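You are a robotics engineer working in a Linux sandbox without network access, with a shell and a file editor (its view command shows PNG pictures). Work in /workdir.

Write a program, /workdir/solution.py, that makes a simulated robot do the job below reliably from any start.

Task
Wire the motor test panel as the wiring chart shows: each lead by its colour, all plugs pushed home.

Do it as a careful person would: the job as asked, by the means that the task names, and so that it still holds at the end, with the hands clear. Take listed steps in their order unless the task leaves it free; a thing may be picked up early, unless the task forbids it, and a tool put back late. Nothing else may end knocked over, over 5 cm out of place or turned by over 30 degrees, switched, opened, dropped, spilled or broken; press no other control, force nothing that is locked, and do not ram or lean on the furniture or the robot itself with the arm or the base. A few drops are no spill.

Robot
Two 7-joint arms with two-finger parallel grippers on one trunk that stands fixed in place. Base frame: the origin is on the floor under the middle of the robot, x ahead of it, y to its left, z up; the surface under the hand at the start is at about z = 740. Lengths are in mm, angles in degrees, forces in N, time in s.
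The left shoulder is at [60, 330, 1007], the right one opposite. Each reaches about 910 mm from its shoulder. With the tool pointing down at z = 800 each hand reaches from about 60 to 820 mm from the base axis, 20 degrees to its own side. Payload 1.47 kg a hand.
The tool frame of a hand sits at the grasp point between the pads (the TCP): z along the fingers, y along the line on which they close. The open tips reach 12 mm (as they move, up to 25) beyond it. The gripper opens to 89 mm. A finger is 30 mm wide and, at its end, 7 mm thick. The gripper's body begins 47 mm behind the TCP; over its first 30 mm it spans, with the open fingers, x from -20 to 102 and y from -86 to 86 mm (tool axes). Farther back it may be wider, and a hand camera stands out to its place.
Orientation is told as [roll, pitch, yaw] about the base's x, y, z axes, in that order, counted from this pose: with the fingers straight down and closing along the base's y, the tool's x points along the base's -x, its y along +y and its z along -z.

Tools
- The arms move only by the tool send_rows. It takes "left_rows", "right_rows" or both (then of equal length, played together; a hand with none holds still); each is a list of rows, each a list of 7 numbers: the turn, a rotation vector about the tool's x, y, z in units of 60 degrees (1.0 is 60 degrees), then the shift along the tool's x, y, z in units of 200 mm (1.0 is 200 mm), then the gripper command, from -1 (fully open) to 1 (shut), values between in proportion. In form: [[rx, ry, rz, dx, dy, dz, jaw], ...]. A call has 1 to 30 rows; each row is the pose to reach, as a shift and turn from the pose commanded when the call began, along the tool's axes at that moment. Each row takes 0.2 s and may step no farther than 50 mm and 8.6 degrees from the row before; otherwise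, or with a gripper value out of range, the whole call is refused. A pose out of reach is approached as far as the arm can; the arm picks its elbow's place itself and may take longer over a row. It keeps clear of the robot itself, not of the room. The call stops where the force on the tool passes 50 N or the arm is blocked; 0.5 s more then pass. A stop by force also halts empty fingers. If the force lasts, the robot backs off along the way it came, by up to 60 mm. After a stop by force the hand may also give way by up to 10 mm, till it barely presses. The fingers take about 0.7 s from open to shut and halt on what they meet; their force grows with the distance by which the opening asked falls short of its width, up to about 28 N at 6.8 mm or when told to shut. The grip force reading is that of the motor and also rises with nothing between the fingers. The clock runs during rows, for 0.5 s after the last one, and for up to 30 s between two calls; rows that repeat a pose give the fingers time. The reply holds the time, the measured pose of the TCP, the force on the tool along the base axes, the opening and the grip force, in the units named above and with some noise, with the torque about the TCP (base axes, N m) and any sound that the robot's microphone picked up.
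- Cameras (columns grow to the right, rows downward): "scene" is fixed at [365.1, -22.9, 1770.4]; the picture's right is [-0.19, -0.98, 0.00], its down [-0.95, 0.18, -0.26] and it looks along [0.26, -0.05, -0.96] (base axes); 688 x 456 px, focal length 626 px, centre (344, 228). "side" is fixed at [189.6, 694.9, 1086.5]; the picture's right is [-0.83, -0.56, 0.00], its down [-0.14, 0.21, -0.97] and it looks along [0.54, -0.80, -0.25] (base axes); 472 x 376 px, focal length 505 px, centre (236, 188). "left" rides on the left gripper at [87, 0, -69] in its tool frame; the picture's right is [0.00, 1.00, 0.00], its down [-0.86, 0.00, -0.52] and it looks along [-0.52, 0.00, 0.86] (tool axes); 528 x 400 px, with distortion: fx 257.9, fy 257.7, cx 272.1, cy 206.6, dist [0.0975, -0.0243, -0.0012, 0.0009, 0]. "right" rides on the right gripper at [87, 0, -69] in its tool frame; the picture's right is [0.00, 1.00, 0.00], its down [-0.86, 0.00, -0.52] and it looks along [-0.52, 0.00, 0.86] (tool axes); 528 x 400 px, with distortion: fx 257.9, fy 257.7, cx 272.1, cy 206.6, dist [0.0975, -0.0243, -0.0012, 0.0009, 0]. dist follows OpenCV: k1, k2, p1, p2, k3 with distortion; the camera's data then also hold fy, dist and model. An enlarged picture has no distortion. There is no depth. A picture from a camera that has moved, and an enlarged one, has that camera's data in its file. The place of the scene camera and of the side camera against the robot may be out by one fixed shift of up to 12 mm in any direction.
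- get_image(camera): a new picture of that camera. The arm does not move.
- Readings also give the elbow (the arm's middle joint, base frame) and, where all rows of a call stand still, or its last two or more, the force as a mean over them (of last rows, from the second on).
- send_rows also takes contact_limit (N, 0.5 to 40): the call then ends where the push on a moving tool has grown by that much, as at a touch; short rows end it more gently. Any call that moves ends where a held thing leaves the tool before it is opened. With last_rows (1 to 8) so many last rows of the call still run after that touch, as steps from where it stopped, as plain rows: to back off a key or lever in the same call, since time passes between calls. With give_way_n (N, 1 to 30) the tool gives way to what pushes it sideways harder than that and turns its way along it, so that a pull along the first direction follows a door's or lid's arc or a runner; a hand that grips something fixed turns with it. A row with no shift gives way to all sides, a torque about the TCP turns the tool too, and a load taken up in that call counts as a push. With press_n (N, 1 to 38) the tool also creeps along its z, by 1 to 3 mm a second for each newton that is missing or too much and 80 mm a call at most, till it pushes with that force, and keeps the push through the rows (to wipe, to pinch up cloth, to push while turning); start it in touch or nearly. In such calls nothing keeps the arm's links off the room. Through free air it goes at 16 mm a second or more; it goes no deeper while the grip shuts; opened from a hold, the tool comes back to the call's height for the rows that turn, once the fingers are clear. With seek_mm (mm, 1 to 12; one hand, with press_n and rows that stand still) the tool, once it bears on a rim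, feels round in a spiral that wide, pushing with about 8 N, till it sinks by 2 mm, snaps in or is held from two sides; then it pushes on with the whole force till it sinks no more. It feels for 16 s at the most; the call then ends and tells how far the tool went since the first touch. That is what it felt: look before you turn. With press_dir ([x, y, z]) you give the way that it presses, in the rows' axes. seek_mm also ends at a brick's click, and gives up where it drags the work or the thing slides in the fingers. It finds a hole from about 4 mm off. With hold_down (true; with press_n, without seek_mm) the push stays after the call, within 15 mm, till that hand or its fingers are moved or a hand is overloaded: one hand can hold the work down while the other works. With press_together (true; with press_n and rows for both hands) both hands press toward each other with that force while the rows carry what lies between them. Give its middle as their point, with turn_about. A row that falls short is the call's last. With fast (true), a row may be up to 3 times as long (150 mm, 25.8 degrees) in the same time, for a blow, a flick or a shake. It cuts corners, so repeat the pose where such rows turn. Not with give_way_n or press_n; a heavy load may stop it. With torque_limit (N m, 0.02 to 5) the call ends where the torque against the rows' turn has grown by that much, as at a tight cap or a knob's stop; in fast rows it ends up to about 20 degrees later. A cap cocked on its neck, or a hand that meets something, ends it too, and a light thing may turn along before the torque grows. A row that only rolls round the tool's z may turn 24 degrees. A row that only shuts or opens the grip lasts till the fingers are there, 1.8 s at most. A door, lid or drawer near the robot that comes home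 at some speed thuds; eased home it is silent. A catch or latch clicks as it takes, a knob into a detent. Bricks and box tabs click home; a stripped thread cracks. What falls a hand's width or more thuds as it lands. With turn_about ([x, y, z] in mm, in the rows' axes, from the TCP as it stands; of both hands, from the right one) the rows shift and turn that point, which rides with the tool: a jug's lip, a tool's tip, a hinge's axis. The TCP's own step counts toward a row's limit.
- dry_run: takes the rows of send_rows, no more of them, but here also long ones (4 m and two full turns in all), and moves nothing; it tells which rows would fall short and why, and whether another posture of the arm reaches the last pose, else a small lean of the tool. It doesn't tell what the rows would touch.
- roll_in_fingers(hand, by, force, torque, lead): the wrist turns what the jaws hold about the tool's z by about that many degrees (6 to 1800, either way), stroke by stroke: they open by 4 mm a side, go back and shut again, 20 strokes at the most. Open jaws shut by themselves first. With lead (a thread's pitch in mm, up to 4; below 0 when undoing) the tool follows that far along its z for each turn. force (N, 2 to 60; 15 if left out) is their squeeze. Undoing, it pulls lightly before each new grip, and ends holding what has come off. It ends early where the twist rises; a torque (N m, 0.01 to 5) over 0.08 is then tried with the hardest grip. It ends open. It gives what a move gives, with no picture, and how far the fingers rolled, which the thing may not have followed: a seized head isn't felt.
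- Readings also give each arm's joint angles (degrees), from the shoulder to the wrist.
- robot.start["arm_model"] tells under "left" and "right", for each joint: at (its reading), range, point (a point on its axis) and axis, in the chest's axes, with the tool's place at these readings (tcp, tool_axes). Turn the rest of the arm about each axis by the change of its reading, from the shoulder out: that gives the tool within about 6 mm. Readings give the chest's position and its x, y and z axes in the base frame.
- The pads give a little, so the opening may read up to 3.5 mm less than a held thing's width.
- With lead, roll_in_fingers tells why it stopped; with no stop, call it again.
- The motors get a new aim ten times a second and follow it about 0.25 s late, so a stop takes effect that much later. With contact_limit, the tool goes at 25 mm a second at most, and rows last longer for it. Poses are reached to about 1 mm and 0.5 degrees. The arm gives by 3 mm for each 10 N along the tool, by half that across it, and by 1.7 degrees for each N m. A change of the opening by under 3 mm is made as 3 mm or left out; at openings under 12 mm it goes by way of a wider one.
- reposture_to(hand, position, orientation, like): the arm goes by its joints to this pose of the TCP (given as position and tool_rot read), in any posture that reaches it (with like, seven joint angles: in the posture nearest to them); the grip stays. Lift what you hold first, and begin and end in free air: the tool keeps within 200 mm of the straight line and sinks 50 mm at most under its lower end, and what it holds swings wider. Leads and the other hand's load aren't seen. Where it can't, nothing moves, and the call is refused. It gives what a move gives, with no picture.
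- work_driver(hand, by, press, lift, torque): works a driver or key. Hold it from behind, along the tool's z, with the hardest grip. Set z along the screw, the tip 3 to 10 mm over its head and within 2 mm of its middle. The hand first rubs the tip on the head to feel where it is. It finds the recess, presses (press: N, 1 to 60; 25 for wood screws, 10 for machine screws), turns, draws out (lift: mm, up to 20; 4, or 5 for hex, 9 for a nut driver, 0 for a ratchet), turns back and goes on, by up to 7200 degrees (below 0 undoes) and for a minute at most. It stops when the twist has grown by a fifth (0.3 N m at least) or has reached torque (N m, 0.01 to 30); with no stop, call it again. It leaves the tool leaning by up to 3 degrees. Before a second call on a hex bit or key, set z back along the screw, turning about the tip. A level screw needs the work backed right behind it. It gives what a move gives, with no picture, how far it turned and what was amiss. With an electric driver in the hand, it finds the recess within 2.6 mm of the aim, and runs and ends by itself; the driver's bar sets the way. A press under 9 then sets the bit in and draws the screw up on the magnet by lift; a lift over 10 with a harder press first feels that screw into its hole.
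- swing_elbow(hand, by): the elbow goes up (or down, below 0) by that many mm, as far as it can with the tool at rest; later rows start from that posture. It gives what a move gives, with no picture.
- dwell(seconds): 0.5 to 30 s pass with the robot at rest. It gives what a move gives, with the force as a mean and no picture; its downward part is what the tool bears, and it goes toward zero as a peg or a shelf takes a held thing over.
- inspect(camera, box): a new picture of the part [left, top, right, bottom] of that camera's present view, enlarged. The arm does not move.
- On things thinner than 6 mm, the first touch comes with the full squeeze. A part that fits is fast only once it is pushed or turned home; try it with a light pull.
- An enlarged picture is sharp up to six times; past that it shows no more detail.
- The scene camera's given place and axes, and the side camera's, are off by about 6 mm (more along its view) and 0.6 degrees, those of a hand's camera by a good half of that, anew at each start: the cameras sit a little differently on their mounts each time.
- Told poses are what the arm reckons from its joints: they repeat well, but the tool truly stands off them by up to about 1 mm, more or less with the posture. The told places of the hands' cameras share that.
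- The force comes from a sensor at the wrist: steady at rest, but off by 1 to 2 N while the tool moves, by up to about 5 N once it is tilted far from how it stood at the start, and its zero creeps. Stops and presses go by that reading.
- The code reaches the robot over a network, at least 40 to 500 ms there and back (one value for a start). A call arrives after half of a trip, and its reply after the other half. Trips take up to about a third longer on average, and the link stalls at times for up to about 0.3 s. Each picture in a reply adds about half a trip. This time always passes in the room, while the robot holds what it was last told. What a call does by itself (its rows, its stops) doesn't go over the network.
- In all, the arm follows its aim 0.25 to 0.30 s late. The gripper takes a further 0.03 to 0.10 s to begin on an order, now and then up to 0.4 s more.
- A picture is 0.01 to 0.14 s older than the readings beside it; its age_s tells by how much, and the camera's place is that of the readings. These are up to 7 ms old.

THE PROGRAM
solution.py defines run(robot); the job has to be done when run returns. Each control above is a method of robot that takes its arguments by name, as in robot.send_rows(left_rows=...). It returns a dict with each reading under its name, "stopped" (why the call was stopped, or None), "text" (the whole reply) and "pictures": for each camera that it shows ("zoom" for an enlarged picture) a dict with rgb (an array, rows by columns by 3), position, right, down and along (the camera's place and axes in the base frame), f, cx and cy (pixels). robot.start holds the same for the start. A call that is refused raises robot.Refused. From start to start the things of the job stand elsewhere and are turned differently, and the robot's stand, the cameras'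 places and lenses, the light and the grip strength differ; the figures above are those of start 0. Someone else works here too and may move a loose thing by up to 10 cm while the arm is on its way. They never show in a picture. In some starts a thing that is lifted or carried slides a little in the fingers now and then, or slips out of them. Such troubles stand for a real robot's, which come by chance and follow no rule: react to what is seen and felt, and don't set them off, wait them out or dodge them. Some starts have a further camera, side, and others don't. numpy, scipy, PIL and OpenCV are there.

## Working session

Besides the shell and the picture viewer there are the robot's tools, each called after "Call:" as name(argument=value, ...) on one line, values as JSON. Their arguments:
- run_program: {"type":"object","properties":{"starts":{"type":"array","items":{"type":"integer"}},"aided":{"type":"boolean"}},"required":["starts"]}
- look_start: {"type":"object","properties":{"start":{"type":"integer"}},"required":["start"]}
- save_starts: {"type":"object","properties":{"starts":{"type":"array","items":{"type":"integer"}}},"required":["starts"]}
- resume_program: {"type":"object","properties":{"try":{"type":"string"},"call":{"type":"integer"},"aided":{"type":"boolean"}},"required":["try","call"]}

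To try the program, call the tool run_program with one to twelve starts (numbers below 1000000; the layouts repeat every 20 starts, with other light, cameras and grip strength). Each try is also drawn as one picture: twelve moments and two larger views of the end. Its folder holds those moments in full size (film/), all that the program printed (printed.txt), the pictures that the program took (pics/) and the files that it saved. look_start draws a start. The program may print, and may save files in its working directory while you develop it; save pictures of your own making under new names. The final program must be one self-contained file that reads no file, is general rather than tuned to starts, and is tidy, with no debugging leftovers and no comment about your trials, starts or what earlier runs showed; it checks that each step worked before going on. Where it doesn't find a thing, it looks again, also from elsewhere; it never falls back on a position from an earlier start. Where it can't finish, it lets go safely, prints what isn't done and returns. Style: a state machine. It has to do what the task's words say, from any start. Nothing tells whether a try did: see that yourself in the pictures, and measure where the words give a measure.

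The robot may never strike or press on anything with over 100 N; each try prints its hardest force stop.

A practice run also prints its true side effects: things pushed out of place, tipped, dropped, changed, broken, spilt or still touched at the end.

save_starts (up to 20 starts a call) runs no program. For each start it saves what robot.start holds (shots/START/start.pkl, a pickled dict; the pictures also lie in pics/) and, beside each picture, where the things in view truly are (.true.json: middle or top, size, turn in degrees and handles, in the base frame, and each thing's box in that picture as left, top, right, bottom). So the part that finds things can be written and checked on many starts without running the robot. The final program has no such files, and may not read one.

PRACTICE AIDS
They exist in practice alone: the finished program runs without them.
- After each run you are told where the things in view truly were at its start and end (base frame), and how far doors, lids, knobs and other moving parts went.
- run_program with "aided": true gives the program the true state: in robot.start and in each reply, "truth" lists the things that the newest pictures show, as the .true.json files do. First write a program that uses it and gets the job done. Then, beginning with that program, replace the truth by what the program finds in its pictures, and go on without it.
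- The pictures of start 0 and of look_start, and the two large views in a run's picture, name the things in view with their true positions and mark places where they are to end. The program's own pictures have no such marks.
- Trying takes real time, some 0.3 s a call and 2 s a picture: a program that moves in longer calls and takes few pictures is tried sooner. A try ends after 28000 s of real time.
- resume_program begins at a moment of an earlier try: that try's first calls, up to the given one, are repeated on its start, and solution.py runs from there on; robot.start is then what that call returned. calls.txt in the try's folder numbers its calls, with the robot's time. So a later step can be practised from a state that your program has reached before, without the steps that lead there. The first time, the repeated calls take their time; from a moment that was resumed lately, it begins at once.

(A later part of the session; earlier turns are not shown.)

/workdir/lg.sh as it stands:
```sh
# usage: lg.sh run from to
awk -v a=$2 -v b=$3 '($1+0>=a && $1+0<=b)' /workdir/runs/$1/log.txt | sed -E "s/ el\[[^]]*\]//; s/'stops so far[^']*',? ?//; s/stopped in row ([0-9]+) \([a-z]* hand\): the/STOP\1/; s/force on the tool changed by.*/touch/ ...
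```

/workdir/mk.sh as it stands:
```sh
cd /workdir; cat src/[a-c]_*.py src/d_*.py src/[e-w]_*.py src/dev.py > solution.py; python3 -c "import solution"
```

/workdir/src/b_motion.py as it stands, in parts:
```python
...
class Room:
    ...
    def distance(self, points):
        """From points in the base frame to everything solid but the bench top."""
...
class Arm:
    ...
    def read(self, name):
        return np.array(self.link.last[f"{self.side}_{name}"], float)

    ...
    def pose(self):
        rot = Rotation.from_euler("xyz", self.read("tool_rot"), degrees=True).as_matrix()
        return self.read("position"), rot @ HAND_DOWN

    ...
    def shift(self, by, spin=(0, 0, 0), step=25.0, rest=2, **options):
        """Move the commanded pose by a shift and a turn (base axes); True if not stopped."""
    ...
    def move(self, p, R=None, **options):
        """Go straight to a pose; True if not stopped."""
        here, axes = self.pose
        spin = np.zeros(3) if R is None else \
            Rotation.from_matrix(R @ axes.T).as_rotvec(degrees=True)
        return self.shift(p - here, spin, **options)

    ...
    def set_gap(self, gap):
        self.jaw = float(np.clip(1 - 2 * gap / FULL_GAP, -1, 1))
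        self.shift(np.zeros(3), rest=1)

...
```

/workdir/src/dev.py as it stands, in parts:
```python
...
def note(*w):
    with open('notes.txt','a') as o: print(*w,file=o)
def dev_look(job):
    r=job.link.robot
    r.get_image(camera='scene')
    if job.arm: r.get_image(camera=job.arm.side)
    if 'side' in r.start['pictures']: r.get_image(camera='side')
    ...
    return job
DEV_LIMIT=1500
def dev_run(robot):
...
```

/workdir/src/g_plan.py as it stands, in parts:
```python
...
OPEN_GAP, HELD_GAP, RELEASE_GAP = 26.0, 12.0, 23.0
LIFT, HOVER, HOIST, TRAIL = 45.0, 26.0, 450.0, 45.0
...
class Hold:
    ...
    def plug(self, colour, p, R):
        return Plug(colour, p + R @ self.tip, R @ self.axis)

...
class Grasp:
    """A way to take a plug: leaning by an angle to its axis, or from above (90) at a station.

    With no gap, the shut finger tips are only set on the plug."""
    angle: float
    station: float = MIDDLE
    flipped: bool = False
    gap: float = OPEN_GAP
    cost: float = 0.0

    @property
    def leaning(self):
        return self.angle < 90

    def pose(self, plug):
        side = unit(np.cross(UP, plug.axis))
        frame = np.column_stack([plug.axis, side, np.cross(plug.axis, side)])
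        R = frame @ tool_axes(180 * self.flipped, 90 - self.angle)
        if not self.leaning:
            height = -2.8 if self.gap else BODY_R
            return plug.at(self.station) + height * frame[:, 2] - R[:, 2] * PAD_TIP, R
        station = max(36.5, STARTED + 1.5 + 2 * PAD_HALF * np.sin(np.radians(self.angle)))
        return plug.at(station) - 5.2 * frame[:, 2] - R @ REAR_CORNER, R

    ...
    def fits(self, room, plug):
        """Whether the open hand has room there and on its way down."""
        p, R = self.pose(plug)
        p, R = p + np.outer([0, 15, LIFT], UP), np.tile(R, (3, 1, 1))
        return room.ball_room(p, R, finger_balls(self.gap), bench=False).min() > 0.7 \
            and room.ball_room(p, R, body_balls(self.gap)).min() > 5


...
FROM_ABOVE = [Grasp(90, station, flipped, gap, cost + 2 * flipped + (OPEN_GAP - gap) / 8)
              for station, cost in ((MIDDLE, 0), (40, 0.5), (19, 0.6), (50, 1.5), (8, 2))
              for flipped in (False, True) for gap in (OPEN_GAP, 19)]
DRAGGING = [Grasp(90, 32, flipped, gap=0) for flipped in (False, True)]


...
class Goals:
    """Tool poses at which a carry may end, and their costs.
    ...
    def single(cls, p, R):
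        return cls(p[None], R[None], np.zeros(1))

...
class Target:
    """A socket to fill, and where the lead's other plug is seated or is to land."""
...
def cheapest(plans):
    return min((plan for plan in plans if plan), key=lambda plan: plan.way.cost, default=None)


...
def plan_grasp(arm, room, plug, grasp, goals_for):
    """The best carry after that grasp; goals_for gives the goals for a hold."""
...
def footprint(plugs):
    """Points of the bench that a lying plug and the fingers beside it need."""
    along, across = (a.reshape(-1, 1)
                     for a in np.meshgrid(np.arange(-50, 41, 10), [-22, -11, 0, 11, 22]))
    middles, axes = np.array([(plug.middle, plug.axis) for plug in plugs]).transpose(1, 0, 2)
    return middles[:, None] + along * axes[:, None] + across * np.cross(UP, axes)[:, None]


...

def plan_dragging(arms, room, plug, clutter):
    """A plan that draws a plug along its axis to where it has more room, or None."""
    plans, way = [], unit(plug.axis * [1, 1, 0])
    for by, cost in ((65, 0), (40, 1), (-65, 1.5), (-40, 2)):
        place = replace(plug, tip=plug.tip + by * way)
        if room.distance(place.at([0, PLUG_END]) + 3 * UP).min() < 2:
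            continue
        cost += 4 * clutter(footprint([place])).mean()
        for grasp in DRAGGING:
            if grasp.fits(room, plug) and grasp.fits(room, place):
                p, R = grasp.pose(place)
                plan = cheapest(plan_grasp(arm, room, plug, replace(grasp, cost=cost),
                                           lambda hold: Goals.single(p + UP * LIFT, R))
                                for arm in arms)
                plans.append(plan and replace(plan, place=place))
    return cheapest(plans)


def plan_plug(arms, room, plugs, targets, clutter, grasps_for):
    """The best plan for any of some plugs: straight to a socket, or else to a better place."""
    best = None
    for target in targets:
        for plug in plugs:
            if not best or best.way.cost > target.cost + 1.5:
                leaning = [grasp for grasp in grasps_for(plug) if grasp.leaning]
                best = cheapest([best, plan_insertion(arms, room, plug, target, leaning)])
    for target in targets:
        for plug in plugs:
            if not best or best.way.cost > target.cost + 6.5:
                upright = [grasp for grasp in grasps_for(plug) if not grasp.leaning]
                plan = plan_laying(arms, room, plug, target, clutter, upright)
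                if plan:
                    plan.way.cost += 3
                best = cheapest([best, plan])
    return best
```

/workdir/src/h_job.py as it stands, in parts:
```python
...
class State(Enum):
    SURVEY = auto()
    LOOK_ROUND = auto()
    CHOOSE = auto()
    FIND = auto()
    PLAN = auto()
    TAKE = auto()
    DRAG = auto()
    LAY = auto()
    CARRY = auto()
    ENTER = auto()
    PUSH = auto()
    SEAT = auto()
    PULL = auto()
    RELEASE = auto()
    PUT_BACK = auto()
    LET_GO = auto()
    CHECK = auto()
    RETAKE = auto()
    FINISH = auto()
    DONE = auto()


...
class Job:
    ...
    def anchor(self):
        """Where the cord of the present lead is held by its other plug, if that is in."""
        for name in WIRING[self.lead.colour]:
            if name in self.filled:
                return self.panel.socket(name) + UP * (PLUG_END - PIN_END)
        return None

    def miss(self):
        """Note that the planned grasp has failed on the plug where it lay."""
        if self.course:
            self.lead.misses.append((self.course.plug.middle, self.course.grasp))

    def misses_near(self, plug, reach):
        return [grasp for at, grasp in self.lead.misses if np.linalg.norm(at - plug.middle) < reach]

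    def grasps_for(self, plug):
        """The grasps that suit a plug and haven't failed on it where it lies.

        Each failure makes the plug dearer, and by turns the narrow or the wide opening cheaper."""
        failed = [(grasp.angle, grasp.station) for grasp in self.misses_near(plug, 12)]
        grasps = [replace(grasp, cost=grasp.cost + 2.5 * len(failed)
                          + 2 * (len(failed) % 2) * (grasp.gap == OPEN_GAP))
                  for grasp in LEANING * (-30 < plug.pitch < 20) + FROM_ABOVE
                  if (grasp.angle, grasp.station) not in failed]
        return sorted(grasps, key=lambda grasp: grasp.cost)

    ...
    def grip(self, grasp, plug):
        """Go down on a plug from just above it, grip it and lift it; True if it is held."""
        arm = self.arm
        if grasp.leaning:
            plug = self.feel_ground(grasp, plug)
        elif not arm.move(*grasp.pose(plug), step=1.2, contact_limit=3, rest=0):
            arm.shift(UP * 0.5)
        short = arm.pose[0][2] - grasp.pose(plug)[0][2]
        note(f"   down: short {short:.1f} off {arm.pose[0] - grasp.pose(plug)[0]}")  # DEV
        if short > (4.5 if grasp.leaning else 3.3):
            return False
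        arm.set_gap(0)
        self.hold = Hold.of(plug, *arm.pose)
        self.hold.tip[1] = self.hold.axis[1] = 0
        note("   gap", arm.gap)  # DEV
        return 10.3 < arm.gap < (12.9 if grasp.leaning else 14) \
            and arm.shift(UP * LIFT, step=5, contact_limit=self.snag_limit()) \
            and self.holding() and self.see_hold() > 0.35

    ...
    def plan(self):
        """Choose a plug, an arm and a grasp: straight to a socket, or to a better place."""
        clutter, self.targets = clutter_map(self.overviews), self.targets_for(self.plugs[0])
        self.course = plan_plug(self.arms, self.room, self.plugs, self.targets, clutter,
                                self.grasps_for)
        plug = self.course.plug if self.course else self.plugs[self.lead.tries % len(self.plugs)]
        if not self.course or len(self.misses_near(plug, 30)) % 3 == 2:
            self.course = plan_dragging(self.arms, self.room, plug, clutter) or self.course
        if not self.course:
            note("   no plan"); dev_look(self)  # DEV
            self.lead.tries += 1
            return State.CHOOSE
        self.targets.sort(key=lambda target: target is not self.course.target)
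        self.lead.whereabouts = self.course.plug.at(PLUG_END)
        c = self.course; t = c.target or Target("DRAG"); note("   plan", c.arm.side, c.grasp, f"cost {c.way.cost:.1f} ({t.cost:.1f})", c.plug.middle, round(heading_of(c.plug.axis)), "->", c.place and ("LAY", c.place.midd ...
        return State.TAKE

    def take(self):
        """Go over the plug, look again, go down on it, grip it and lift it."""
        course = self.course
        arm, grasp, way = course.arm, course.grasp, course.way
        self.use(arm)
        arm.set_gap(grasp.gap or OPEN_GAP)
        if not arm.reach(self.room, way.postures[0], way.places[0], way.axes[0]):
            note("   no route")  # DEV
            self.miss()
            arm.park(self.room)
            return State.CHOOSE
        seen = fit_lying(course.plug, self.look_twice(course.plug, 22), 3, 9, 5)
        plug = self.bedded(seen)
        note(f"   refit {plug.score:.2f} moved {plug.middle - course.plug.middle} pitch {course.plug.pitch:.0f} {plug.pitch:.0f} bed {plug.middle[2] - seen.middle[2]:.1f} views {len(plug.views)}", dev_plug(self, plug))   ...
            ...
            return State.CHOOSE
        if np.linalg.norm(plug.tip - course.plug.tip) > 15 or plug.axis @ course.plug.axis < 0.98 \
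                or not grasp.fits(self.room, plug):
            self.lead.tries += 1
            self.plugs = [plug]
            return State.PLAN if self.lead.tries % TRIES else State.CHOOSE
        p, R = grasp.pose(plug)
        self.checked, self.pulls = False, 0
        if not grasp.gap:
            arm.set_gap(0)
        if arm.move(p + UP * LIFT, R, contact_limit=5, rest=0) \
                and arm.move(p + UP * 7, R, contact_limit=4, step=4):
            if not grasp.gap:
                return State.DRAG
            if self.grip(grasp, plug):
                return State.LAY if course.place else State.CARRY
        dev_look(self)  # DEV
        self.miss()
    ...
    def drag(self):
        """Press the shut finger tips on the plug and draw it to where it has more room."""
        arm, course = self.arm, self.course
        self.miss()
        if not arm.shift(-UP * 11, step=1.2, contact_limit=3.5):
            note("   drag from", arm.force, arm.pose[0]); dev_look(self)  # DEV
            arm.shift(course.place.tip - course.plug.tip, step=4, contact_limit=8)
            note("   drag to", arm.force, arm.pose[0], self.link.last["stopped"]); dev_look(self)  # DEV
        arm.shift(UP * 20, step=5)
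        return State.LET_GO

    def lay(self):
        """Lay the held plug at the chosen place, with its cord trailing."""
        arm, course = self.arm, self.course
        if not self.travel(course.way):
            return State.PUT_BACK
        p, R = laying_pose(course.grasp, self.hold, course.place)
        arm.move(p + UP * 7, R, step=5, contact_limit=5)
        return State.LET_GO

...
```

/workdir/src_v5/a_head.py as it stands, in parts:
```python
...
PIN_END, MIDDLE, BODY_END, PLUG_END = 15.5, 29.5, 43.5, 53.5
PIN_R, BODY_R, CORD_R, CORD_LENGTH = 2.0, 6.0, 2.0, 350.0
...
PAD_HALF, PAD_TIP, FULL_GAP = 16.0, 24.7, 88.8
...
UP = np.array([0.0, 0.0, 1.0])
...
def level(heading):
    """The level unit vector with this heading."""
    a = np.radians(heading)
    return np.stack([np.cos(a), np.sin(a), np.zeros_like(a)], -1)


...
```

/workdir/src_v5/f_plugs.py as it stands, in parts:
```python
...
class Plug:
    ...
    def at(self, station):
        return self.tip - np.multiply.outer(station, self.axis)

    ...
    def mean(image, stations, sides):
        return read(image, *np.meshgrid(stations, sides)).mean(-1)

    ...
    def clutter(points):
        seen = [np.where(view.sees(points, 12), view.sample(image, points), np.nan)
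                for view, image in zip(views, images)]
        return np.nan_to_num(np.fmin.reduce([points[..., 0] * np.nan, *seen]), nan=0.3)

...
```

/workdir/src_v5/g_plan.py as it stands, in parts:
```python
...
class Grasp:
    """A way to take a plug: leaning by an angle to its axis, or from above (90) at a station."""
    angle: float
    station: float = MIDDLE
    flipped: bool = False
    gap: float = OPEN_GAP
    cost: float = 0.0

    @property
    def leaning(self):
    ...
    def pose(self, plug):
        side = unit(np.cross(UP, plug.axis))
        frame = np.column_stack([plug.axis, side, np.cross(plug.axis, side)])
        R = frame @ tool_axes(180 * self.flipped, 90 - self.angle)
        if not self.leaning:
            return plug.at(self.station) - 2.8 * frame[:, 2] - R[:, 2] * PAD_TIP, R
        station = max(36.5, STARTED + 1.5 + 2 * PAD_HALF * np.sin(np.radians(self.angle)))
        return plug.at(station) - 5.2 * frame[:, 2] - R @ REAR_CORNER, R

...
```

```bash
cd /workdir; python3 story.py 021_start1 | cut -c1-220; grep -n "drag" runs/021_start1/notes.txt; grep -n get_image runs/021_start1/log.txt | head -20 | cut -c1-100; cat sh.py sc.py
```

```text
===== 021_start1

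#964 green: r a90/32 c1.1(0.0) [396, -317, 746] h-70 ('LAY', 418,-378, -70) DRAG; LET_GO#990 
#994 green: r a55 c15.2(7.0) [386, -332, 746] h-84 METER OUT (366,-463, -130); LET_GO#1014 
#1018 green: r a35 c13.6(6.6) [397, -318, 746] h-71 METER OUT (262,-315, -160); short 6.7 LET_GO#1039 
#1043 green: r a90/32 c0.8(0.0) [387, -332, 746] h-83 ('LAY', 394,-397, -83) DRAG; LET_GO#1067 
#1071 green: r a90/29.5 c15.3(5.0) [398, -319, 746] h-71 ('LAY', 436,-290, -67) METER OUT (262,-315, -160); LET_GO#1089 
#1093 green: r a90/40 c20.0(6.4) [399, -319, 746] h-71 ('LAY', 436,-290, -67) METER OUT (416,-498, -120); LET_GO#1111 
#1115 green: r a90/32f c0.8(0.0) [386, -332, 747] h-84 ('LAY', 393,-396, -84) DRAG; LET_GO#1141 
#1145 green: r a90/29.5 c17.8(5.7) [386, -331, 746] h-85 ('LAY', 346,-320, -90) METER OUT (262,-315, -160); LET_GO#1164 
#1168 green: r a90/40 c27.6(11.4) [387, -331, 746] h-85 ('LAY', 436,-290, -67) METER OUT (416,-498, -120); LET_GO#1186 
#1190 green: r a90/32f c1.0(0.0) [399, -320, 746] h-72 ('LAY', 419,-381, -72) DRAG; LET_GO#1215 
#1219 green: r a90/19 c19.5(4.5) [399, -320, 746] h-72 ('LAY', 436,-290, -67) METER OUT (262,-315, -160); LET_GO#1235 [withdraw: no stage 1] [withdraw: no stage 2] 
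#1237 green: r a90/19 c24.0(7.1) [387, -331, 746] h-86 ('LAY', 436,-290, -67) METER OUT (366,-463, -130); LET_GO#1255 
#1259 green: r a90/32 c0.7(0.0) [387, -331, 746] h-86 ('LAY', 391,-395, -86) DRAG; LET_GO#1283 
#1287 green: r a90/50 c34.3(16.6) [399, -320, 746] h-72 ('LAY', 436,-290, -67) MOTOR IN; LET_GO#1305 
#1309 green: r a90/50 c30.5(10.7) [387, -331, 746] h-86 ('LAY', 436,-290, -67) MOTOR IN (316,-313, -120); LET_GO#1327 
#1331 green: r a90/32 c0.9(0.0) [399, -320, 746] h-72 ('LAY', 419,-381, -72) DRAG; LET_GO#1355 
#1359 green: r a90/8 c27.1(4.1) [387, -330, 746] h-86 ('LAY', 436,-290, -67) METER OUT (416,-498, -120); short 4.3 LET_GO#1379 
#1383 green: r a90/8 c28.9(5.6) [402, -320, 746] h-70 ('LAY', 436,-290, -67) METER OUT (366,-463, -130); short 7.9 LET_GO#1403 
#1407 green: r a90/32 c0.8(0.0) [401, -320, 746] h-69 ('LAY', 424,-380, -69) DRAG; LET_GO#1431 
#1435 green: r a45 c35.5(6.4) [383, -331, 746] h-88 MOTOR IN (316,-313, -120); LET_GO#1456 
#1460 green: r a55 c49.8(10.2) [401, -321, 746] h-70 METER OUT (416,-498, -120); LET_GO#1480 
#1484 green: r a90/32 c0.8(0.0) [401, -320, 746] h-71 ('LAY', 422,-381, -71) DRAG;
10:   drag from [ 0.5 -0.3  1. ] [ 395.8 -313.6  776. ]
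11:   drag to [ 0.8 -0.3  0.7] [ 416.7 -375.   775.8] None
42:   drag from [0.7 0.3 2.2] [ 387.7 -329.2  775.7]
43:   drag to [ 0.8 -0.3  0.9] [ 394.8 -394.4  775.7] None
72:   drag from [1.1 0.1 2. ] [ 386.6 -329.2  775.9]
73:   drag to [0.9 0.1 1.4] [ 393.6 -394.4  776.1] None
102:   drag from [1.4 0.  1.8] [ 399.5 -317.8  775.9]
103:   drag to [1.3 0.2 1.1] [ 419.3 -379.9  775.5] None
134:   drag from [ 1.6 -0.1  1.4] [ 387.3 -328.5  776.1]
135:   drag to [ 1.4 -0.1  1.3] [ 391.5 -393.2  775.3] None
164:   drag from [ 1.  -0.3  1.5] [ 398.4 -318.   775.9]
165:   drag to [ 1.2 -0.1  1.2] [ 419.2 -379.9  776.4] None
196:   drag from [ 0.9 -0.7  1.7] [ 400.6 -317.3  775.9]
197:   drag to [ 1.1 -0.3  0.9] [ 423.9 -378.1  776.3] None
21:985 get_image {'camera': 'scene'} [DRAG]
22:986 get_image {'camera': 'right'} [DRAG]
24:988 get_image {'camera': 'scene'} [DRAG]
25:989 get_image {'camera': 'right'} [DRAG]
49:1013 get_image {'camera': 'scene'} [TAKE]
50:1014 get_image {'camera': 'right'} [TAKE]
74:1038 get_image {'camera': 'scene'} [TAKE]
75:1039 get_image {'camera': 'right'} [TAKE]
98:1062 get_image {'camera': 'scene'} [DRAG]
99:1063 get_image {'camera': 'right'} [DRAG]
101:1065 get_image {'camera': 'scene'} [DRAG]
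102:1066 get_image {'camera': 'right'} [DRAG]
124:1088 get_image {'camera': 'scene'} [TAKE]
125:1089 get_image {'camera': 'right'} [TAKE]
146:1110 get_image {'camera': 'scene'} [TAKE]
147:1111 get_image {'camera': 'right'} [TAKE]
172:1136 get_image {'camera': 'scene'} [DRAG]
173:1137 get_image {'camera': 'right'} [DRAG]
175:1139 get_image {'camera': 'scene'} [DRAG]
176:1140 get_image {'camera': 'right'} [DRAG]
import sys; from ld import *; from mont import mont
def show(run,ns,cols=4,scale=0.7):
    S={s['n']:s for s in load(run)}; ims=[]
    for n in ns:
        n=min(S,key=lambda k:(abs(k-n),k)); im=S[n]['rgb'][:,:,::-1].copy(); cv2.putText(im,f"{run[4:]} {n} {S[n]['tag']}",(5,18),0,0.6,(255,0,255),2); ims.append(im)
    return ims
if __name__=='__main__':
    ims=[]
    for a in sys.argv[3:]:
        r,ns=a.split(':'); ims+=show(r,[int(x) for x in ns.split(',')])
    mont('v/m.png',ims,int(sys.argv[1]),float(sys.argv[2]))
# crop scene pictures round the panel: sc.py cols scale run:n,n ...
import sys; from ld import *; from mont import mont
exec(open('common.py').read().split('def calviews')[0])
import re
ims=[]
for a in sys.argv[3:]:
    r,ns=a.split(':'); S=[s for s in load(r) if s['cam']=='scene']
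    t=[l for l in open(f'runs/{r}/notes.txt') if l.startswith('   panel')]
    c=[float(x) for x in re.search(r'\[(.*?)\]',t[0])[1].split()] if t else [590,0,785]
    for n in map(int,ns.split(',')):
        s=min(S,key=lambda s:abs(s['n']-n)); v=View(s)
        g=plane_grid(np.array([c[0]-60,c[1]-20,760.]),(260,400),1.25)[::-1,::-1].copy()
        im=v.sample(s['rgb'],g)[:,:,::-1].copy(); cv2.putText(im,f"{r[4:]} {s['n']} {s['tag']}",(5,18),0,0.6,(255,0,255),2); ims.append(im)
mont('v/m.png',ims,int(sys.argv[1]),float(sys.argv[2]))
```

```bash
cd /workdir && python3 sh.py 2 1.0 021_start1:986,989,1063,1066; sh lg.sh 021_start1 978 994
```

```text
978 t=1666.9 send r [368.2, -323.5, 816.1] [-21.9, 0.0, 109.6] F[ 0.9 -0.6 0.7] g25.5 q[-160 25 148 177 -16 5 75] {cl: 5} 
979 inspect 'right', 'box': [185, 122, 356, 252]} [TAKE]
980 t=1669.1 send r [396.8, -315.1, 821.8] [-0.2, 0.1, 109.5] F[ 0.9 -0.1 0.7] g25.5 q[-143 12 144 155 -12 35 82] {cl: 5} 
981 t=1670.6 send r [396.7, -315.1, 821.8] [-0.3, 0.1, 109.5] F[ 0.7 -0.3 0.7] g0.0 q[-143 12 144 155 -12 35 82] 
982 t=1671.5 send r [395.8, -314.0, 821.7] [0.2, 0.0, 109.5] F[ 0.8 -0.3 0.5] g0.0 q[-143 12 144 155 -12 36 82] {cl: 5} 
983 t=1674.6 send r [395.4, -313.9, 782.5] [0.2, 0.0, 109.5] F[ 0.8 -0.3 0.7] g0.0 q[-139 3 141 156 -5 27 77] {cl: 4} 
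984 t=1677.0 send r [395.8, -313.6, 776.0] [0.2, 0.0, 109.5] F[ 0.5 -0.3 1. ] g0.0 q[-138 2 140 156 -2 25 75] {cl: 3.5} ['STOP9 touch
985 get_image 'scene'} [DRAG]
986 get_image 'right'} [DRAG]
987 t=1682.0 send r [416.7, -375.0, 775.8] [0.2, 0.0, 109.4] F[ 0.8 -0.3 0.7] g0.0 q[-140 -4 134 152 6 26 59] {cl: 8} 
988 get_image 'scene'} [DRAG]
989 get_image 'right'} [DRAG]
990 t=1684.3 send r [416.7, -375.1, 795.7] [0.2, 0.0, 109.4] F[ 0.9 -0.4 0.9] g0.0 q[-140 2 132 151 -3 30 66] 
991 t=1685.6 send r [416.7, -375.2, 795.7] [0.2, 0.0, 109.4] F[ 0.8 -0.4 0.8] g25.9 q[-140 2 132 151 -3 30 66] 
992 t=1687.7 send r [416.8, -375.4, 821.2] [0.2, 0.0, 109.4] F[ 0.7 -0.2 0.9] g25.9 q[-141 8 132 150 -10 36 71] {cl: 4.5} 
993 t=1693.5 send r [416.2, -375.0, 936.3] [0.2, 0.0, 109.5] F[ 0.6 -0.2 0.7] g25.9 q[-146 25 142 141 -17 60 78] {cl: 4.5} 
994 t=1698.6 send r [415.7, -375.2, 1036.2] [-0.3, 0.1, 109.5] F[ 0.7 -0.4 0.8] g25.9 q[-142 31 144 128 -18 78 80] {cl: 4.5} 
```

View /workdir/v/m.png

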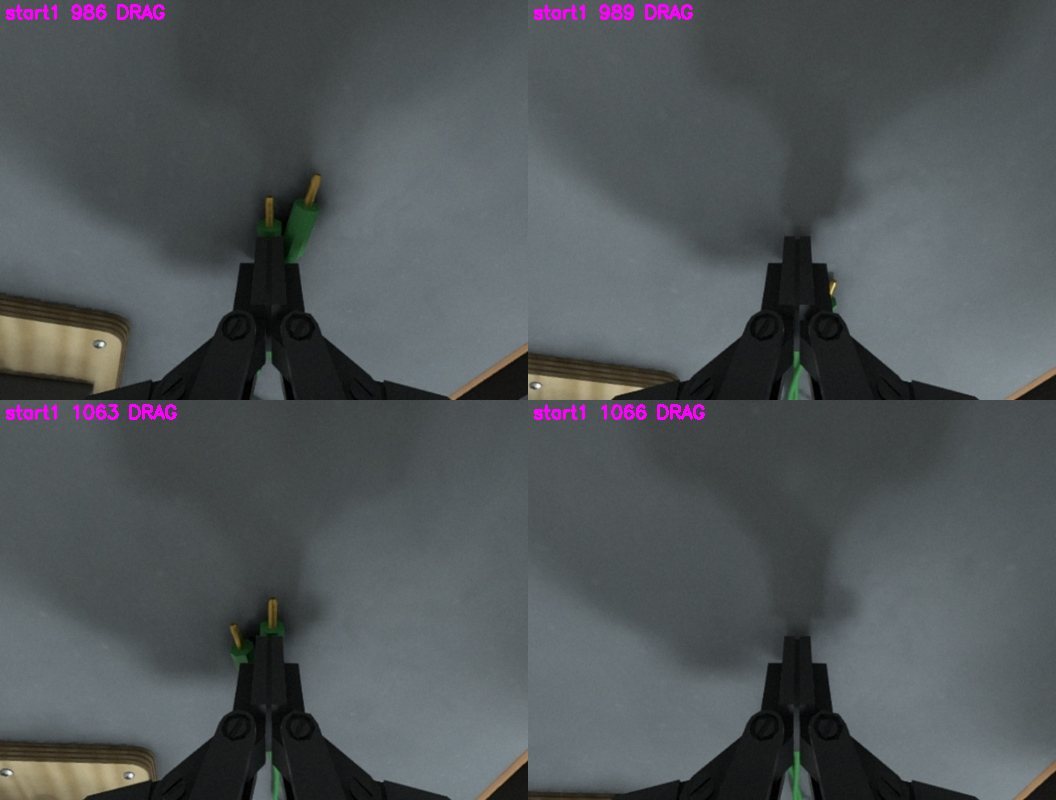

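```bash
cd /workdir && python3 - <<'EOF'
def sub(path, old, new, count=1):
    s=open(path).read()
    assert s.count(old)==1, (path, old[:60])
    open(path,'w').write(s.replace(old,new))
sub('src/h_job.py','''            note("   drag from", arm.force, arm.pose[0]); dev_look(self)  # DEV
            arm.shift(course.place.tip - course.plug.tip, step=4, contact_limit=8)
''','''            arm.shift(np.zeros(3), rest=4, press_n=5)
            note("   drag from", arm.force, arm.pose[0]); dev_look(self)  # DEV
            arm.shift(course.place.tip - course.plug.tip, step=4, press_n=5, contact_limit=10)
''')
sub('src/dev.py','DEV_LIMIT=1500','DEV_LIMIT=1030')
EOF
sh mk.sh; sh lg.sh 021_start1 1228 1240
```

```text
1228 t=2330.0 send r [381.1, -379.0, 980.5] [0.0, 31.0, 179.9] F[ 1.3 -0.2 0.9] g25.5 q[ -90 -45 42 147 -118 -63 100] 
1229 t=2331.9 repo r [496.7, -434.7, 865.1] [-13.6, 33.1, 134.2] F[ 1.4 -0.3 1. ] g25.5 q[-98 -11 73 151 -72 -11 95] like_err 4 
1230 t=2334.0 repo r [401.9, -329.6, 813.3] [-0.2, 0.0, 107.5] F[ 1.1 -0.4 1.4] g25.5 q[-110 22 106 153 -35 39 98] like_err 1 
1231 inspect 'right', 'box': [184, 148, 355, 278]} [TAKE]
1232 t=2336.8 send r [378.4, -337.7, 808.3] [-21.8, -0.2, 107.7] F[ 1. -0.1 1. ] g25.5 q[-129 38 102 168 -79 22 117] {cl: 5} 
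1233 inspect 'right', 'box': [188, 150, 354, 276]} [TAKE]
1234 get_image 'scene'} [TAKE]
1235 get_image 'right'} [TAKE]
1236 t=2338.8 send r [378.5, -337.7, 808.3] [-21.7, -0.1, 107.7] F[ 1.2 -0.1 1. ] g25.5 q[-129 38 102 168 -79 22 117] 
1237 t=2339.7 send r [378.5, -337.7, 808.3] [-21.7, -0.1, 107.7] F[ 1.4 -0.1 1. ] g25.5 q[-129 38 102 168 -79 22 117] {cl: 4.5} ["right hand out of reach, approached as far as the arm can: r
1238 t=2342.4 repo r [378.4, -298.7, 981.1] [-0.1, 31.1, 90.1] F[ 1.5 -0.4 1.2] g25.5 q[-107 29 140 136 -42 90 138] like_err 4 
1239 t=2344.1 send r [378.4, -298.7, 981.0] [-0.1, 31.1, 90.0] F[ 1.5 -0.2 1.3] g88.8 q[-107 29 140 136 -42 90 138] 
1240 inspect 'right', 'box': [0, 0, 285, 216]} [FIND]
```

Call:
resume_program(try="020_start1", call=964, aided=true)

```text
start 1: the program ran to its end; ended at 1779 s after 76 calls; force stops 0; side effects: green patch lead in is still touched; picture: runs/022_start1/film.png
truly, at the start (base frame, mm): red lead middle [462.0, -313.0, 743.0]; red plug middle [368.0, -245.0, 746.0], turned -114.0 degrees; red plug middle [353.0, -286.0, 746.0], turned -115.0 degrees; yellow lead middle [462.0, 75.0, 747.0]; yellow plug middle [398.0, 59.0, 746.0], turned -118.0 degrees; yellow plug middle [378.0, 21.0, 746.0], turned -118.0 degrees; blue lead middle [667.0, -254.0, 743.0]; blue plug middle [552.0, -257.0, 746.0], turned -78.0 degrees; blue plug middle [562.0, -299.0, 746.0], turned -77.0 degrees; green lead middle [539.0, -320.0, 744.0]; green plug middle [428.0, -345.0, 746.0], turned -65.0 degrees; green plug middle [447.0, -391.0, 746.0], turned -58.0 degrees; black lead middle [528.0, 115.0, 743.0]; black plug middle [429.0, 172.0, 746.0], turned -109.0 degrees; black plug middle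 [415.0, 131.0, 746.0], turned -109.0 degrees; red scrap tray middle [562.0, 405.0, 755.0], turned -90.0 degrees
truly, at the end (base frame, mm): red lead middle [535.0, -49.0, 814.0]; red plug middle [490.0, -109.0, 796.0], turned -65.0 degrees; red plug middle [590.0, -101.0, 796.0], turned 40.0 degrees; yellow lead middle [541.0, -29.0, 828.0]; yellow plug middle [590.0, 35.0, 796.0], turned -113.0 degrees; yellow plug middle [490.0, -151.0, 796.0], turned 157.0 degrees; blue lead middle [568.0, -66.0, 823.0]; blue plug middle [590.0, -7.0, 796.0], turned -158.0 degrees; blue plug middle [590.0, -153.0, 796.0], turned 38.0 degrees; green lead middle [367.0, -231.0, 748.0]; green plug middle [389.0, -338.0, 746.0], turned -178.0 degrees; green plug middle [404.0, -333.0, 746.0], turned -165.0 degrees; black lead middle [516.0, -114.0, 825.0]; black plug middle [490.0, -51.0, 796.0], turned 162.0 degrees; black plug middle [590.0, -59.0, 796.0], turned -134.0 degrees; melted brown coupler middle [472.0, 430.0, 747.0], turned -90.0 degrees
too many calls
```

```bash
cd /workdir; sh lg.sh 022_start1 982 1045 260 | grep -v "inspect\|repo" | head -50; grep "drag\|plan\|spot" runs/022_start1/notes.txt | cut -c1-200; sh lg.sh 021_start1 1237 1237 600; python3 sh.py 2 1.0 022_start1:987,990
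```

```text
982 t=1662.3 send r [395.0, -314.0, 820.1] [0.1, -0.3, 109.2] F[ 0.8 -0.4 0.6] g0.0 q[-141 12 142 155 -12 36 83] {cl: 5} 
983 t=1665.4 send r [396.5, -314.1, 784.2] [0.1, 0.2, 109.2] F[ 0.8 -0.4 0.8] g0.0 q[-137 4 139 156 -6 27 78] {cl: 4} 
984 t=1668.2 send r [396.6, -313.8, 775.8] [0.1, 0.2, 109.2] F[ 0.9 -0.9 1.9] g0.0 q[-136 1 138 156 -3 25 76] {cl: 3.5} ['STOP10 touch
985 t=1669.9 send r [396.3, -313.6, 775.6] [0.1, 0.1, 109.2] F[ 0.7 -0.3 4.8] g0.0 q[-136 2 138 156 -3 25 76] {'press_n': 5} 
986 get_image 'scene'} [DRAG]
987 get_image 'right'} [DRAG]
988 t=1674.9 send r [418.1, -374.9, 770.6] [0.1, 0.2, 109.2] F[ 0.8 -0.6 0.9] g0.0 q[-139 -6 133 151 9 25 57] {'press_n': 5, cl: 10} 
989 get_image 'scene'} [DRAG]
990 get_image 'right'} [DRAG]
991 t=1677.4 send r [418.2, -375.6, 790.5] [0.1, 0.2, 109.2] F[ 0.7 -0.4 0.7] g0.0 q[-137 0 130 151 -1 29 64] 
992 t=1678.7 send r [418.2, -375.6, 790.5] [0.1, 0.2, 109.2] F[ 0.8 -0.5 0.7] g25.9 q[-137 0 130 151 -1 29 64] 
993 t=1681.0 send r [418.6, -375.3, 815.7] [0.1, 0.2, 109.2] F[ 0.7 -0.4 0.8] g25.9 q[-138 7 130 150 -10 34 71] {cl: 4.5} 
994 t=1686.8 send r [417.4, -374.9, 930.7] [0.1, 0.2, 109.2] F[ 0.7 -0.3 0.8] g25.9 q[-144 25 140 142 -18 59 79] {cl: 4.5} 
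995 t=1691.9 send r [417.3, -374.9, 1030.6] [0.1, 0.2, 109.2] F[ 0.7 -0.2 0.8] g25.9 q[-144 29 145 128 -17 77 80] {cl: 4.5} 
997 t=1695.6 send r [418.7, -336.6, 981.1] [0.0, 31.0, 89.9] F[ 0.9 -0.5 0.9] g88.8 q[-114 23 137 133 -43 84 130] 
1004 t=1707.5 send r [418.7, -336.6, 981.1] [0.0, 31.0, 89.9] F[ 0.9 -0.5 0.8] g25.5 q[-114 23 137 133 -43 84 130] 
1009 t=1720.6 send r [397.7, -313.6, 812.2] [0.0, 54.8, 105.4] F[ 1. -0.6 0.7] g25.5 q[ 58 9 -26 147 -57 62 152] {cl: 5} 
1011 t=1723.0 send r [422.4, -306.6, 807.2] [34.9, 49.2, 133.0] F[ 1.1 -0.5 0.8] g25.5 q[ 53 22 -23 132 -43 69 124] {cl: 5} 
1013 t=1725.0 send r [398.0, -313.7, 812.9] [0.1, 55.0, 105.5] F[ 1.1 -0.5 0.8] g25.5 q[ 57 9 -25 147 -57 62 152] {cl: 5} 
1014 t=1726.2 send r [397.1, -313.2, 812.2] [-0.2, 57.6, 105.3] F[ 1.1 -0.7 0.8] g25.5 q[ 58 11 -25 146 -57 64 154] {cl: 5} 
1015 t=1729.1 send r [398.1, -313.2, 777.3] [0.0, 57.6, 105.4] F[ 1. -0.6 2.5] g25.5 q[ 60 19 -26 145 -57 58 157] {cl: 4} ['STOP11 touch
1016 get_image 'scene'} [TAKE]
1017 get_image 'right'} [TAKE]
1018 t=1730.7 send r [398.1, -313.2, 777.4] [-0.1, 57.6, 105.4] F[ 1.2 -0.6 2.3] g25.5 q[ 60 19 -26 145 -57 58 157] 
1019 t=1732.8 send r [392.6, -292.8, 791.2] [-0.1, 57.6, 105.3] F[ 1.1 -0.6 0.9] g25.5 q[ 61 17 -25 144 -54 62 156] {cl: 4.5} 
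1020 t=1738.1 send r [382.6, -256.1, 885.0] [-0.4, 40.6, 105.4] F[ 1. -0.5 0.8] g25.5 q[ 60 -10 -24 146 -45 69 138] {cl: 4.5} 
1021 t=1743.3 send r [379.0, -244.2, 980.1] [0.1, -0.5, 105.3] F[ 0.8 -0.4 0.9] g25.5 q[ 61 -37 -38 140 -23 72 110] {cl: 4.5} 
1023 t=1746.4 send r [379.2, -279.3, 980.5] [0.1, 30.9, 120.2] F[ 1.1 -0.6 0.8] g88.4 q[ 53 -35 -20 147 -43 75 112] 
1030 t=1763.8 send r [379.2, -279.3, 980.5] [0.1, 30.9, 120.2] F[ 0.9 -0.6 0.8] g20.0 q[ 53 -35 -20 147 -43 75 112] 
1032 t=1770.4 send r [388.8, -322.3, 815.0] [0.0, 45.0, 91.5] F[ 1.1 -0.5 1.1] g20.0 q[ 10 5 15 145 -48 63 150] {cl: 5} 
1034 t=1772.8 send r [415.0, -321.9, 809.8] [29.6, 40.9, 111.7] F[ 1. -0.7 1.2] g20.0 q[ 9 20 14 127 -40 77 128] {cl: 5} 
1036 t=1774.8 send r [389.2, -322.1, 814.9] [-0.1, 44.8, 91.9] F[ 1. -0.4 1. ] g20.0 q[ 11 5 15 145 -48 62 150] {cl: 5} 
1037 t=1775.9 send r [388.5, -322.2, 814.3] [-0.1, 45.3, 90.6] F[ 1.3 -0.4 1.2] g20.0 q[ 11 6 15 144 -48 63 150] {cl: 5} 
1038 t=1778.8 send r [388.4, -322.6, 779.4] [0.0, 44.9, 91.2] F[ 0.6 -0.5 2.3] g20.0 q[ 11 12 14 144 -52 60 155] {cl: 4} ['STOP11 touch
1039 get_image 'scene'} [TAKE]
1040 get_image 'right'} [TAKE]
   spot 0.72 fit 0.73 at [ 397.4 -319.5  745.5] h-70 p0 err [ 0.4 -0.5 -0.5] tilt 90
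   spot 0.72 fit 0.82 at [ 386.8 -335.8  745.5] h-84 p-0 err [-0.2 -0.8 -0.5] tilt 88
   plan right Grasp(angle=90, station=32, flipped=False, gap=0, cost=np.float64(0.958899507522583)) cost 1.1 (0.0) [ 396.3 -316.7  745.5] -70 -> ('LAY', array([ 418.2, -377.9,  745.5]), -70) DRAG None
   drag from [ 0.7 -0.3  4.8] [ 396.3 -313.6  775.6]
   drag to [ 0.8 -0.6  0.9] [ 418.1 -374.9  770.6] None
   spot 0.70 fit 0.81 at [ 404.  -333.8  745.5] h-75 p0 err [-0.  -0.8 -1.5] tilt 93
   spot 0.67 fit 0.82 at [ 389.1 -338.4  745.5] h-89 p0 err [ 0.1 -0.4 -0.5] tilt 90
   plan right Grasp(angle=35, station=29.5, flipped=False, gap=26.0, cost=0.0) cost 10.6 (6.3) [ 403.2 -331.   745.5] -75 -> None METER OUT (array([ 416.9, -498.7,  745.5]), -120)
   spot 0.74 fit 0.82 at [ 404.  -334.1  745.5] h-75 p0 err [ 0.  -1.1 -1.5] tilt 94
   spot 0.62 fit 0.82 at [ 389.1 -338.4  745.5] h-89 p-0 err [ 0.1 -0.4 -0.5] tilt 89
   plan right Grasp(angle=45, station=29.5, flipped=False, gap=20, cost=4.3) cost 12.9 (6.4) [ 389.  -335.4  745.5] -89 -> None METER OUT (array([ 262.4, -315.9,  745.5]), -160)
1237 t=2339.7 send r [378.5, -337.7, 808.3] [-21.7, -0.1, 107.7] F[ 1.4 -0.1 1. ] g25.5 q[-129 38 102 168 -79 22 117] {cl: 4.5} ["right hand out of reach, approached as far as the arm can: row 1 (row 1: the arm would meet the robot's body; "]
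```

View /workdir/v/m.png

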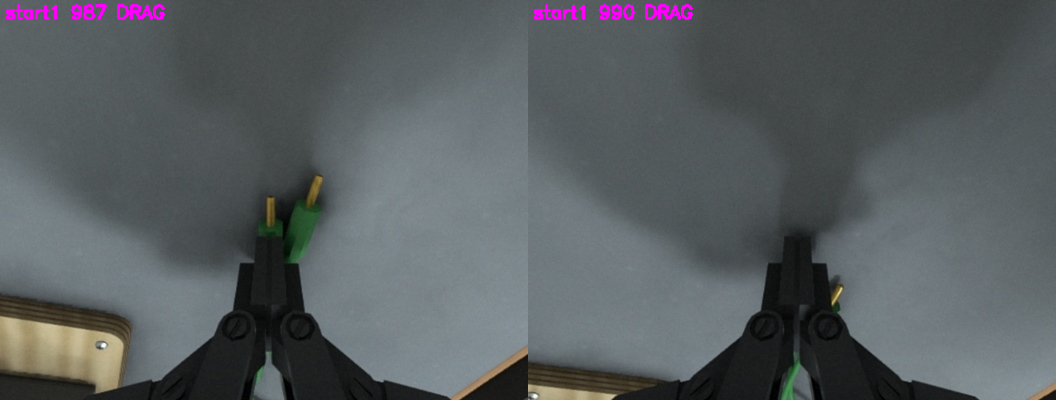

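```bash
cd /workdir && python3 - <<'EOF'
def sub(path, old, new, count=1):
    s=open(path).read()
    assert s.count(old)==1, (path, old[:60])
    open(path,'w').write(s.replace(old,new))
G='src/g_plan.py'; H='src/h_job.py'
sub(G,'''    """A way to take a plug: leaning by an angle to its axis, or from above (90) at a station.

    With no gap, the shut finger tips are only set on the plug."""''','''    """A way to take a plug: leaning by an angle to its axis, or from above (90) at a station."""''')
sub(G,'''            height = -2.8 if self.gap else BODY_R
            return plug.at(self.station) + height * frame[:, 2] - R[:, 2] * PAD_TIP, R''','''            return plug.at(self.station) - 2.8 * frame[:, 2] - R[:, 2] * PAD_TIP, R''')
sub(G,'''        return self.angle < 90

''','''        return self.angle < 90

    @property
    def by_end(self):
        return not 0 < self.station < PLUG_END

''')
sub(G,'''DRAGGING = [Grasp(90, 32, flipped, gap=0) for flipped in (False, True)]
''','''BY_END = [Grasp(90, station, flipped, gap, cost + 0.5 * flipped)
          for station, gap, cost in ((-7, 10, 0), (64, 15, 0.5)) for flipped in (False, True)]
''')
s=open(G).read()
a=s.index('def plan_dragging'); b=s.index('def plan_plug')
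s=s[:a]+'''def plan_freeing(arms, room, plug, anchor, clutter, grasps):
    """A plan that pinches a hemmed-in plug by one end and moves it a little, or None."""
    places = [replace(plug, tip=plug.tip + far * way)
              for far in (60, 90) for way in level(np.arange(0.0, 360.0, 30.0))]
    middles = np.array([place.middle for place in places])
    costs = 6 * clutter(footprint(places)).mean(1) + 0.3 * (np.arange(len(places)) >= 12) \\
        + np.maximum(0, 45 - room.distance(middles)) / 15
    if anchor is not None:
        costs += np.maximum(0, np.linalg.norm(middles - anchor, axis=1) - CORD_LENGTH + 110) / 20
    plans = []
    for grasp in (grasp for grasp in grasps if grasp.fits(room, plug)):
        beside = plug.at(grasp.station + np.arange(-15, 16, 5)) \\
            + np.array([-11, 11])[:, None, None] * np.cross(UP, plug.axis)
        for k in [k for k in np.argsort(costs) if grasp.fits(room, places[k])][:2]:
            p, R = grasp.pose(places[k])
            costed = replace(grasp, cost=grasp.cost + costs[k] + 5 * clutter(beside).mean())
            plan = cheapest(plan_grasp(arm, room, plug, costed,
                                       lambda hold: Goals.single(p + UP * LIFT, R)) for arm in arms)
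            plans.append(plan and replace(plan, place=places[k]))
    return cheapest(plans)


'''+s[b:]
s=s.replace('''                upright = [grasp for grasp in grasps_for(plug) if not grasp.leaning]
''','''                upright = [g for g in grasps_for(plug) if not g.leaning and not g.by_end]
''')
open(G,'w').write(s)
sub(H,'LEANING * (-30 < plug.pitch < 20) + FROM_ABOVE\n','LEANING * (-30 < plug.pitch < 20) + FROM_ABOVE + BY_END\n')
sub(H,'''        plug = self.course.plug if self.course else self.plugs[self.lead.tries % len(self.plugs)]
        if not self.course or len(self.misses_near(plug, 30)) % 3 == 2:
            self.course = plan_dragging(self.arms, self.room, plug, clutter) or self.course
''','''        if not self.course or len(self.misses_near(self.course.plug, 30)) % 4 >= 2:
            self.course = cheapest(
                plan_freeing(self.arms, self.room, plug, self.anchor(), clutter,
                             [grasp for grasp in self.grasps_for(plug) if grasp.by_end])
                for plug in self.plugs) or self.course
''')
sub(H,'arm.set_gap(grasp.gap or OPEN_GAP)','arm.set_gap(OPEN_GAP if grasp.by_end else grasp.gap)')
s=open(H).read()
a=s.index('        if not grasp.gap:\n            arm.set_gap(0)'); b=s.index('    def lay(self):')
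s=s[:a]+'''        if grasp.by_end:
            arm.set_gap(grasp.gap)
        if arm.move(p + UP * LIFT, R, contact_limit=5, rest=0) \\
                and arm.move(p + UP * 7, R, contact_limit=4, step=4) and self.grip(grasp, plug):
            return State.FREE if grasp.by_end else State.LAY if course.place else State.CARRY
        dev_look(self)  # DEV
        self.miss()
        return State.LET_GO

    def free(self):
        """Move a plug that is pinched by one end to where it has more room, and set it down."""
        arm, course = self.arm, self.course
        self.miss()
        arm.shift(UP * 25, step=5, contact_limit=5)
        arm.shift(course.place.tip - course.plug.tip, step=5, contact_limit=5)
        arm.shift(-UP * (arm.pose[0][2] - PAD_TIP - self.panel.bench - 3), step=3, contact_limit=3)
        dev_look(self)  # DEV
        return State.LET_GO

'''+s[b:]
s=s.replace('DRAG = auto()','FREE = auto()').replace('Target("DRAG")','Target("FREE")')
open(H,'w').write(s)
sub(H,'''        note("   gap", arm.gap)  # DEV
''','''        note("   gap", arm.gap)  # DEV
        if grasp.by_end:
            return arm.gap > 1
''')
sub(H,'"""Go down on a plug from just above it, grip it and lift it; True if it is held."""','"""Go down on a plug from just above it and grip it; True if it is held."""')
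sub('src/dev.py','DEV_LIMIT=1030','DEV_LIMIT=1060')
EOF
sh mk.sh
```

```text
(no output)
```

Call:
resume_program(try="020_start1", call=964, aided=true)

```text
start 1: the program ran to its end; ended at 1831 s after 97 calls; force stops 0; side effects: none; picture: runs/023_start1/film.png
truly, at the start (base frame, mm): red lead middle [462.0, -313.0, 743.0]; red plug middle [368.0, -245.0, 746.0], turned -114.0 degrees; red plug middle [353.0, -286.0, 746.0], turned -115.0 degrees; yellow lead middle [462.0, 75.0, 747.0]; yellow plug middle [398.0, 59.0, 746.0], turned -118.0 degrees; yellow plug middle [378.0, 21.0, 746.0], turned -118.0 degrees; blue lead middle [667.0, -254.0, 743.0]; blue plug middle [552.0, -257.0, 746.0], turned -78.0 degrees; blue plug middle [562.0, -299.0, 746.0], turned -77.0 degrees; green lead middle [539.0, -320.0, 744.0]; green plug middle [428.0, -345.0, 746.0], turned -65.0 degrees; green plug middle [447.0, -391.0, 746.0], turned -58.0 degrees; black lead middle [528.0, 115.0, 743.0]; black plug middle [429.0, 172.0, 746.0], turned -109.0 degrees; black plug middle [415.0, 131.0, 746.0], turned -109.0 degrees; red scrap tray middle [562.0, 405.0, 755.0], turned -90.0 degrees
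truly, at the end (base frame, mm): red lead middle [535.0, -49.0, 814.0]; red plug middle [490.0, -109.0, 796.0], turned -65.0 degrees; red plug middle [590.0, -101.0, 796.0], turned 40.0 degrees; yellow lead middle [541.0, -29.0, 828.0]; yellow plug middle [590.0, 35.0, 796.0], turned -113.0 degrees; yellow plug middle [490.0, -151.0, 796.0], turned 157.0 degrees; blue lead middle [568.0, -66.0, 824.0]; blue plug middle [590.0, -7.0, 796.0], turned -158.0 degrees; blue plug middle [590.0, -153.0, 796.0], turned 38.0 degrees; green lead middle [468.0, -115.0, 812.0]; green plug middle [490.0, -9.0, 796.0], turned 38.0 degrees; green plug middle [384.0, -206.0, 746.0], turned -33.0 degrees; black lead middle [516.0, -114.0, 825.0]; black plug middle [490.0, -51.0, 796.0], turned 162.0 degrees; black plug middle [590.0, -59.0, 796.0], turned -134.0 degrees; melted brown coupler middle [472.0, 430.0, 747.0], turned -90.0 degrees
too many calls
```

```bash
cd /workdir; cut -c1-210 runs/023_start1/notes.txt; grep -n "get_image\|SEAT" runs/023_start1/log.txt | cut -c1-100
```

```text
-- 1622s #964 CHOOSE green [0]
-- 1622s #964 FIND green [0]
   spot 0.73 fit 0.82 at [ 386.8 -335.8  745.5] h-84 p-0 err [-0.2 -0.8 -0.5] tilt 88
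   spot 0.72 fit 0.73 at [ 397.3 -319.5  745.5] h-70 p0 err [ 0.3 -0.5 -0.5] tilt 90
-- 1627s #973 PLAN green [9]
   plan right Grasp(angle=90, station=-7, flipped=False, gap=10, cost=np.float64(3.2128091139851938)) cost 3.4 (0.0) [ 386.5 -332.8  745.5] -84 -> ('LAY', array([ 446.5, -332.8,  745.5]), -84) FREE None
-- 1627s #973 TAKE green [23]
   refit 0.75 moved [ 0.2 -0.2  0. ] pitch -0 -0 bed -1.9 views 2 at [ 387.  -336.   745.5] h-84 p-0 err [ 0.  -1.  -0.5] tilt 88
   down: short -0.7 off [ 0.1  0.2 -0.7]
   gap 4.1
-- 1660s #985 FREE green [48]
-- 1669s #990 LET_GO green [68]
-- 1684s #994 CHOOSE green [80]
-- 1684s #994 FIND green [80]
   spot 0.90 fit 0.86 at [ 447.3 -335.5  745.5] h-83 p0 err [ 0.3 -0.5 -0.5] tilt 90
   spot 0.89 fit 0.86 at [ 401.4 -348.2  746.3] h-94 p3 err [ 0.4 -1.2  0.3] tilt 90
-- 1687s #1002 PLAN green [86]
   plan right Grasp(angle=55, station=29.5, flipped=False, gap=26.0, cost=0.8) cost 10.5 (7.3) [ 446.9 -332.5  745.5] -83 -> None MOTOR IN (array([ 266.1, -278.2,  745.5]), -130)
-- 1687s #1002 TAKE green [91]
   refit 0.86 moved [-0.6 -0.2  0. ] pitch 0 0 bed -0.6 views 2 at [ 446.7 -335.7  745.5] h-83 p0 err [-0.3 -0.7 -0.5] tilt 90
   ground: touched True off 0.0 nominal 0.8
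   down: short 0.2 off [ 0.1 -0.5  0.2]
   gap 11.5
   hold 0.85 moved [-0.1  0.1  0. ] free 0.85 [-0.1  0.1  0.6] a53 at [ 446.3 -336.   790.2] h-83 p-0 err [ 0.3 -1.   0.2] tilt 90
-- 1723s #1018 CARRY green [123]
   carry cost 9.5 to heading 106 top 1191
-- 1768s #1026 ENTER green [228]
   hold 0.83 moved [-0.5  0.1  0. ] free 0.83 [-0.4  0.1 -0.1] a53 at [489.9  -8.5 884.3] h29 p-89 err [-0.1 -0.5 -0.7] tilt 1
   hole from 1: [-0.6 -0.1 -0. ]
   collar: touched True at -0.0 abs 784.5 F [ 1.3 -0.6  1.5]
   stir free True radii 11..11
   probe 0.0 0.0: at [ 0.3 -0.2 -2.9] F [ 2.  -0.7  0.8]
   probe 0.0 0.0: at [ 0.4  0.1 -5. ] F [ 0.9 -0.7  2.4]
-- 1793s #1039 PUSH green [293]
   push 13.8 F [-1.  -0.3  9.4]
-- 1800s #1044 SEAT green [306]
   neck gap 5.9 at 5.2 F [0.2 0.1 0.1]
      * 1049 heard: snap
   seat: pressed 1.1 F [-1.8  0.2 27.1] eased 1.3 gap 5.9
   proud felt 1.3 seen 0.0 match 0.80 snapped True at [489.6  -9.4 795.5] h-180 p-90 err [-0.4 -0.4 -0.5] tilt 1
-- 1818s #1057 RELEASE green [360]
   released at [489.6  -9.4 795.5] h-180 p-90 err [-0.4 -0.4 -0.5] tilt 1
-- 1831s #1061 CHOOSE green [370]
25:989 get_image {'camera': 'scene'} [FREE]
26:990 get_image {'camera': 'right'} [FREE]
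93:1057 inspect {'camera': 'right', 'box': [179, 125, 371, 270]} [SEAT]
97:1061 get_image {'camera': 'scene'} [RELEASE]
```

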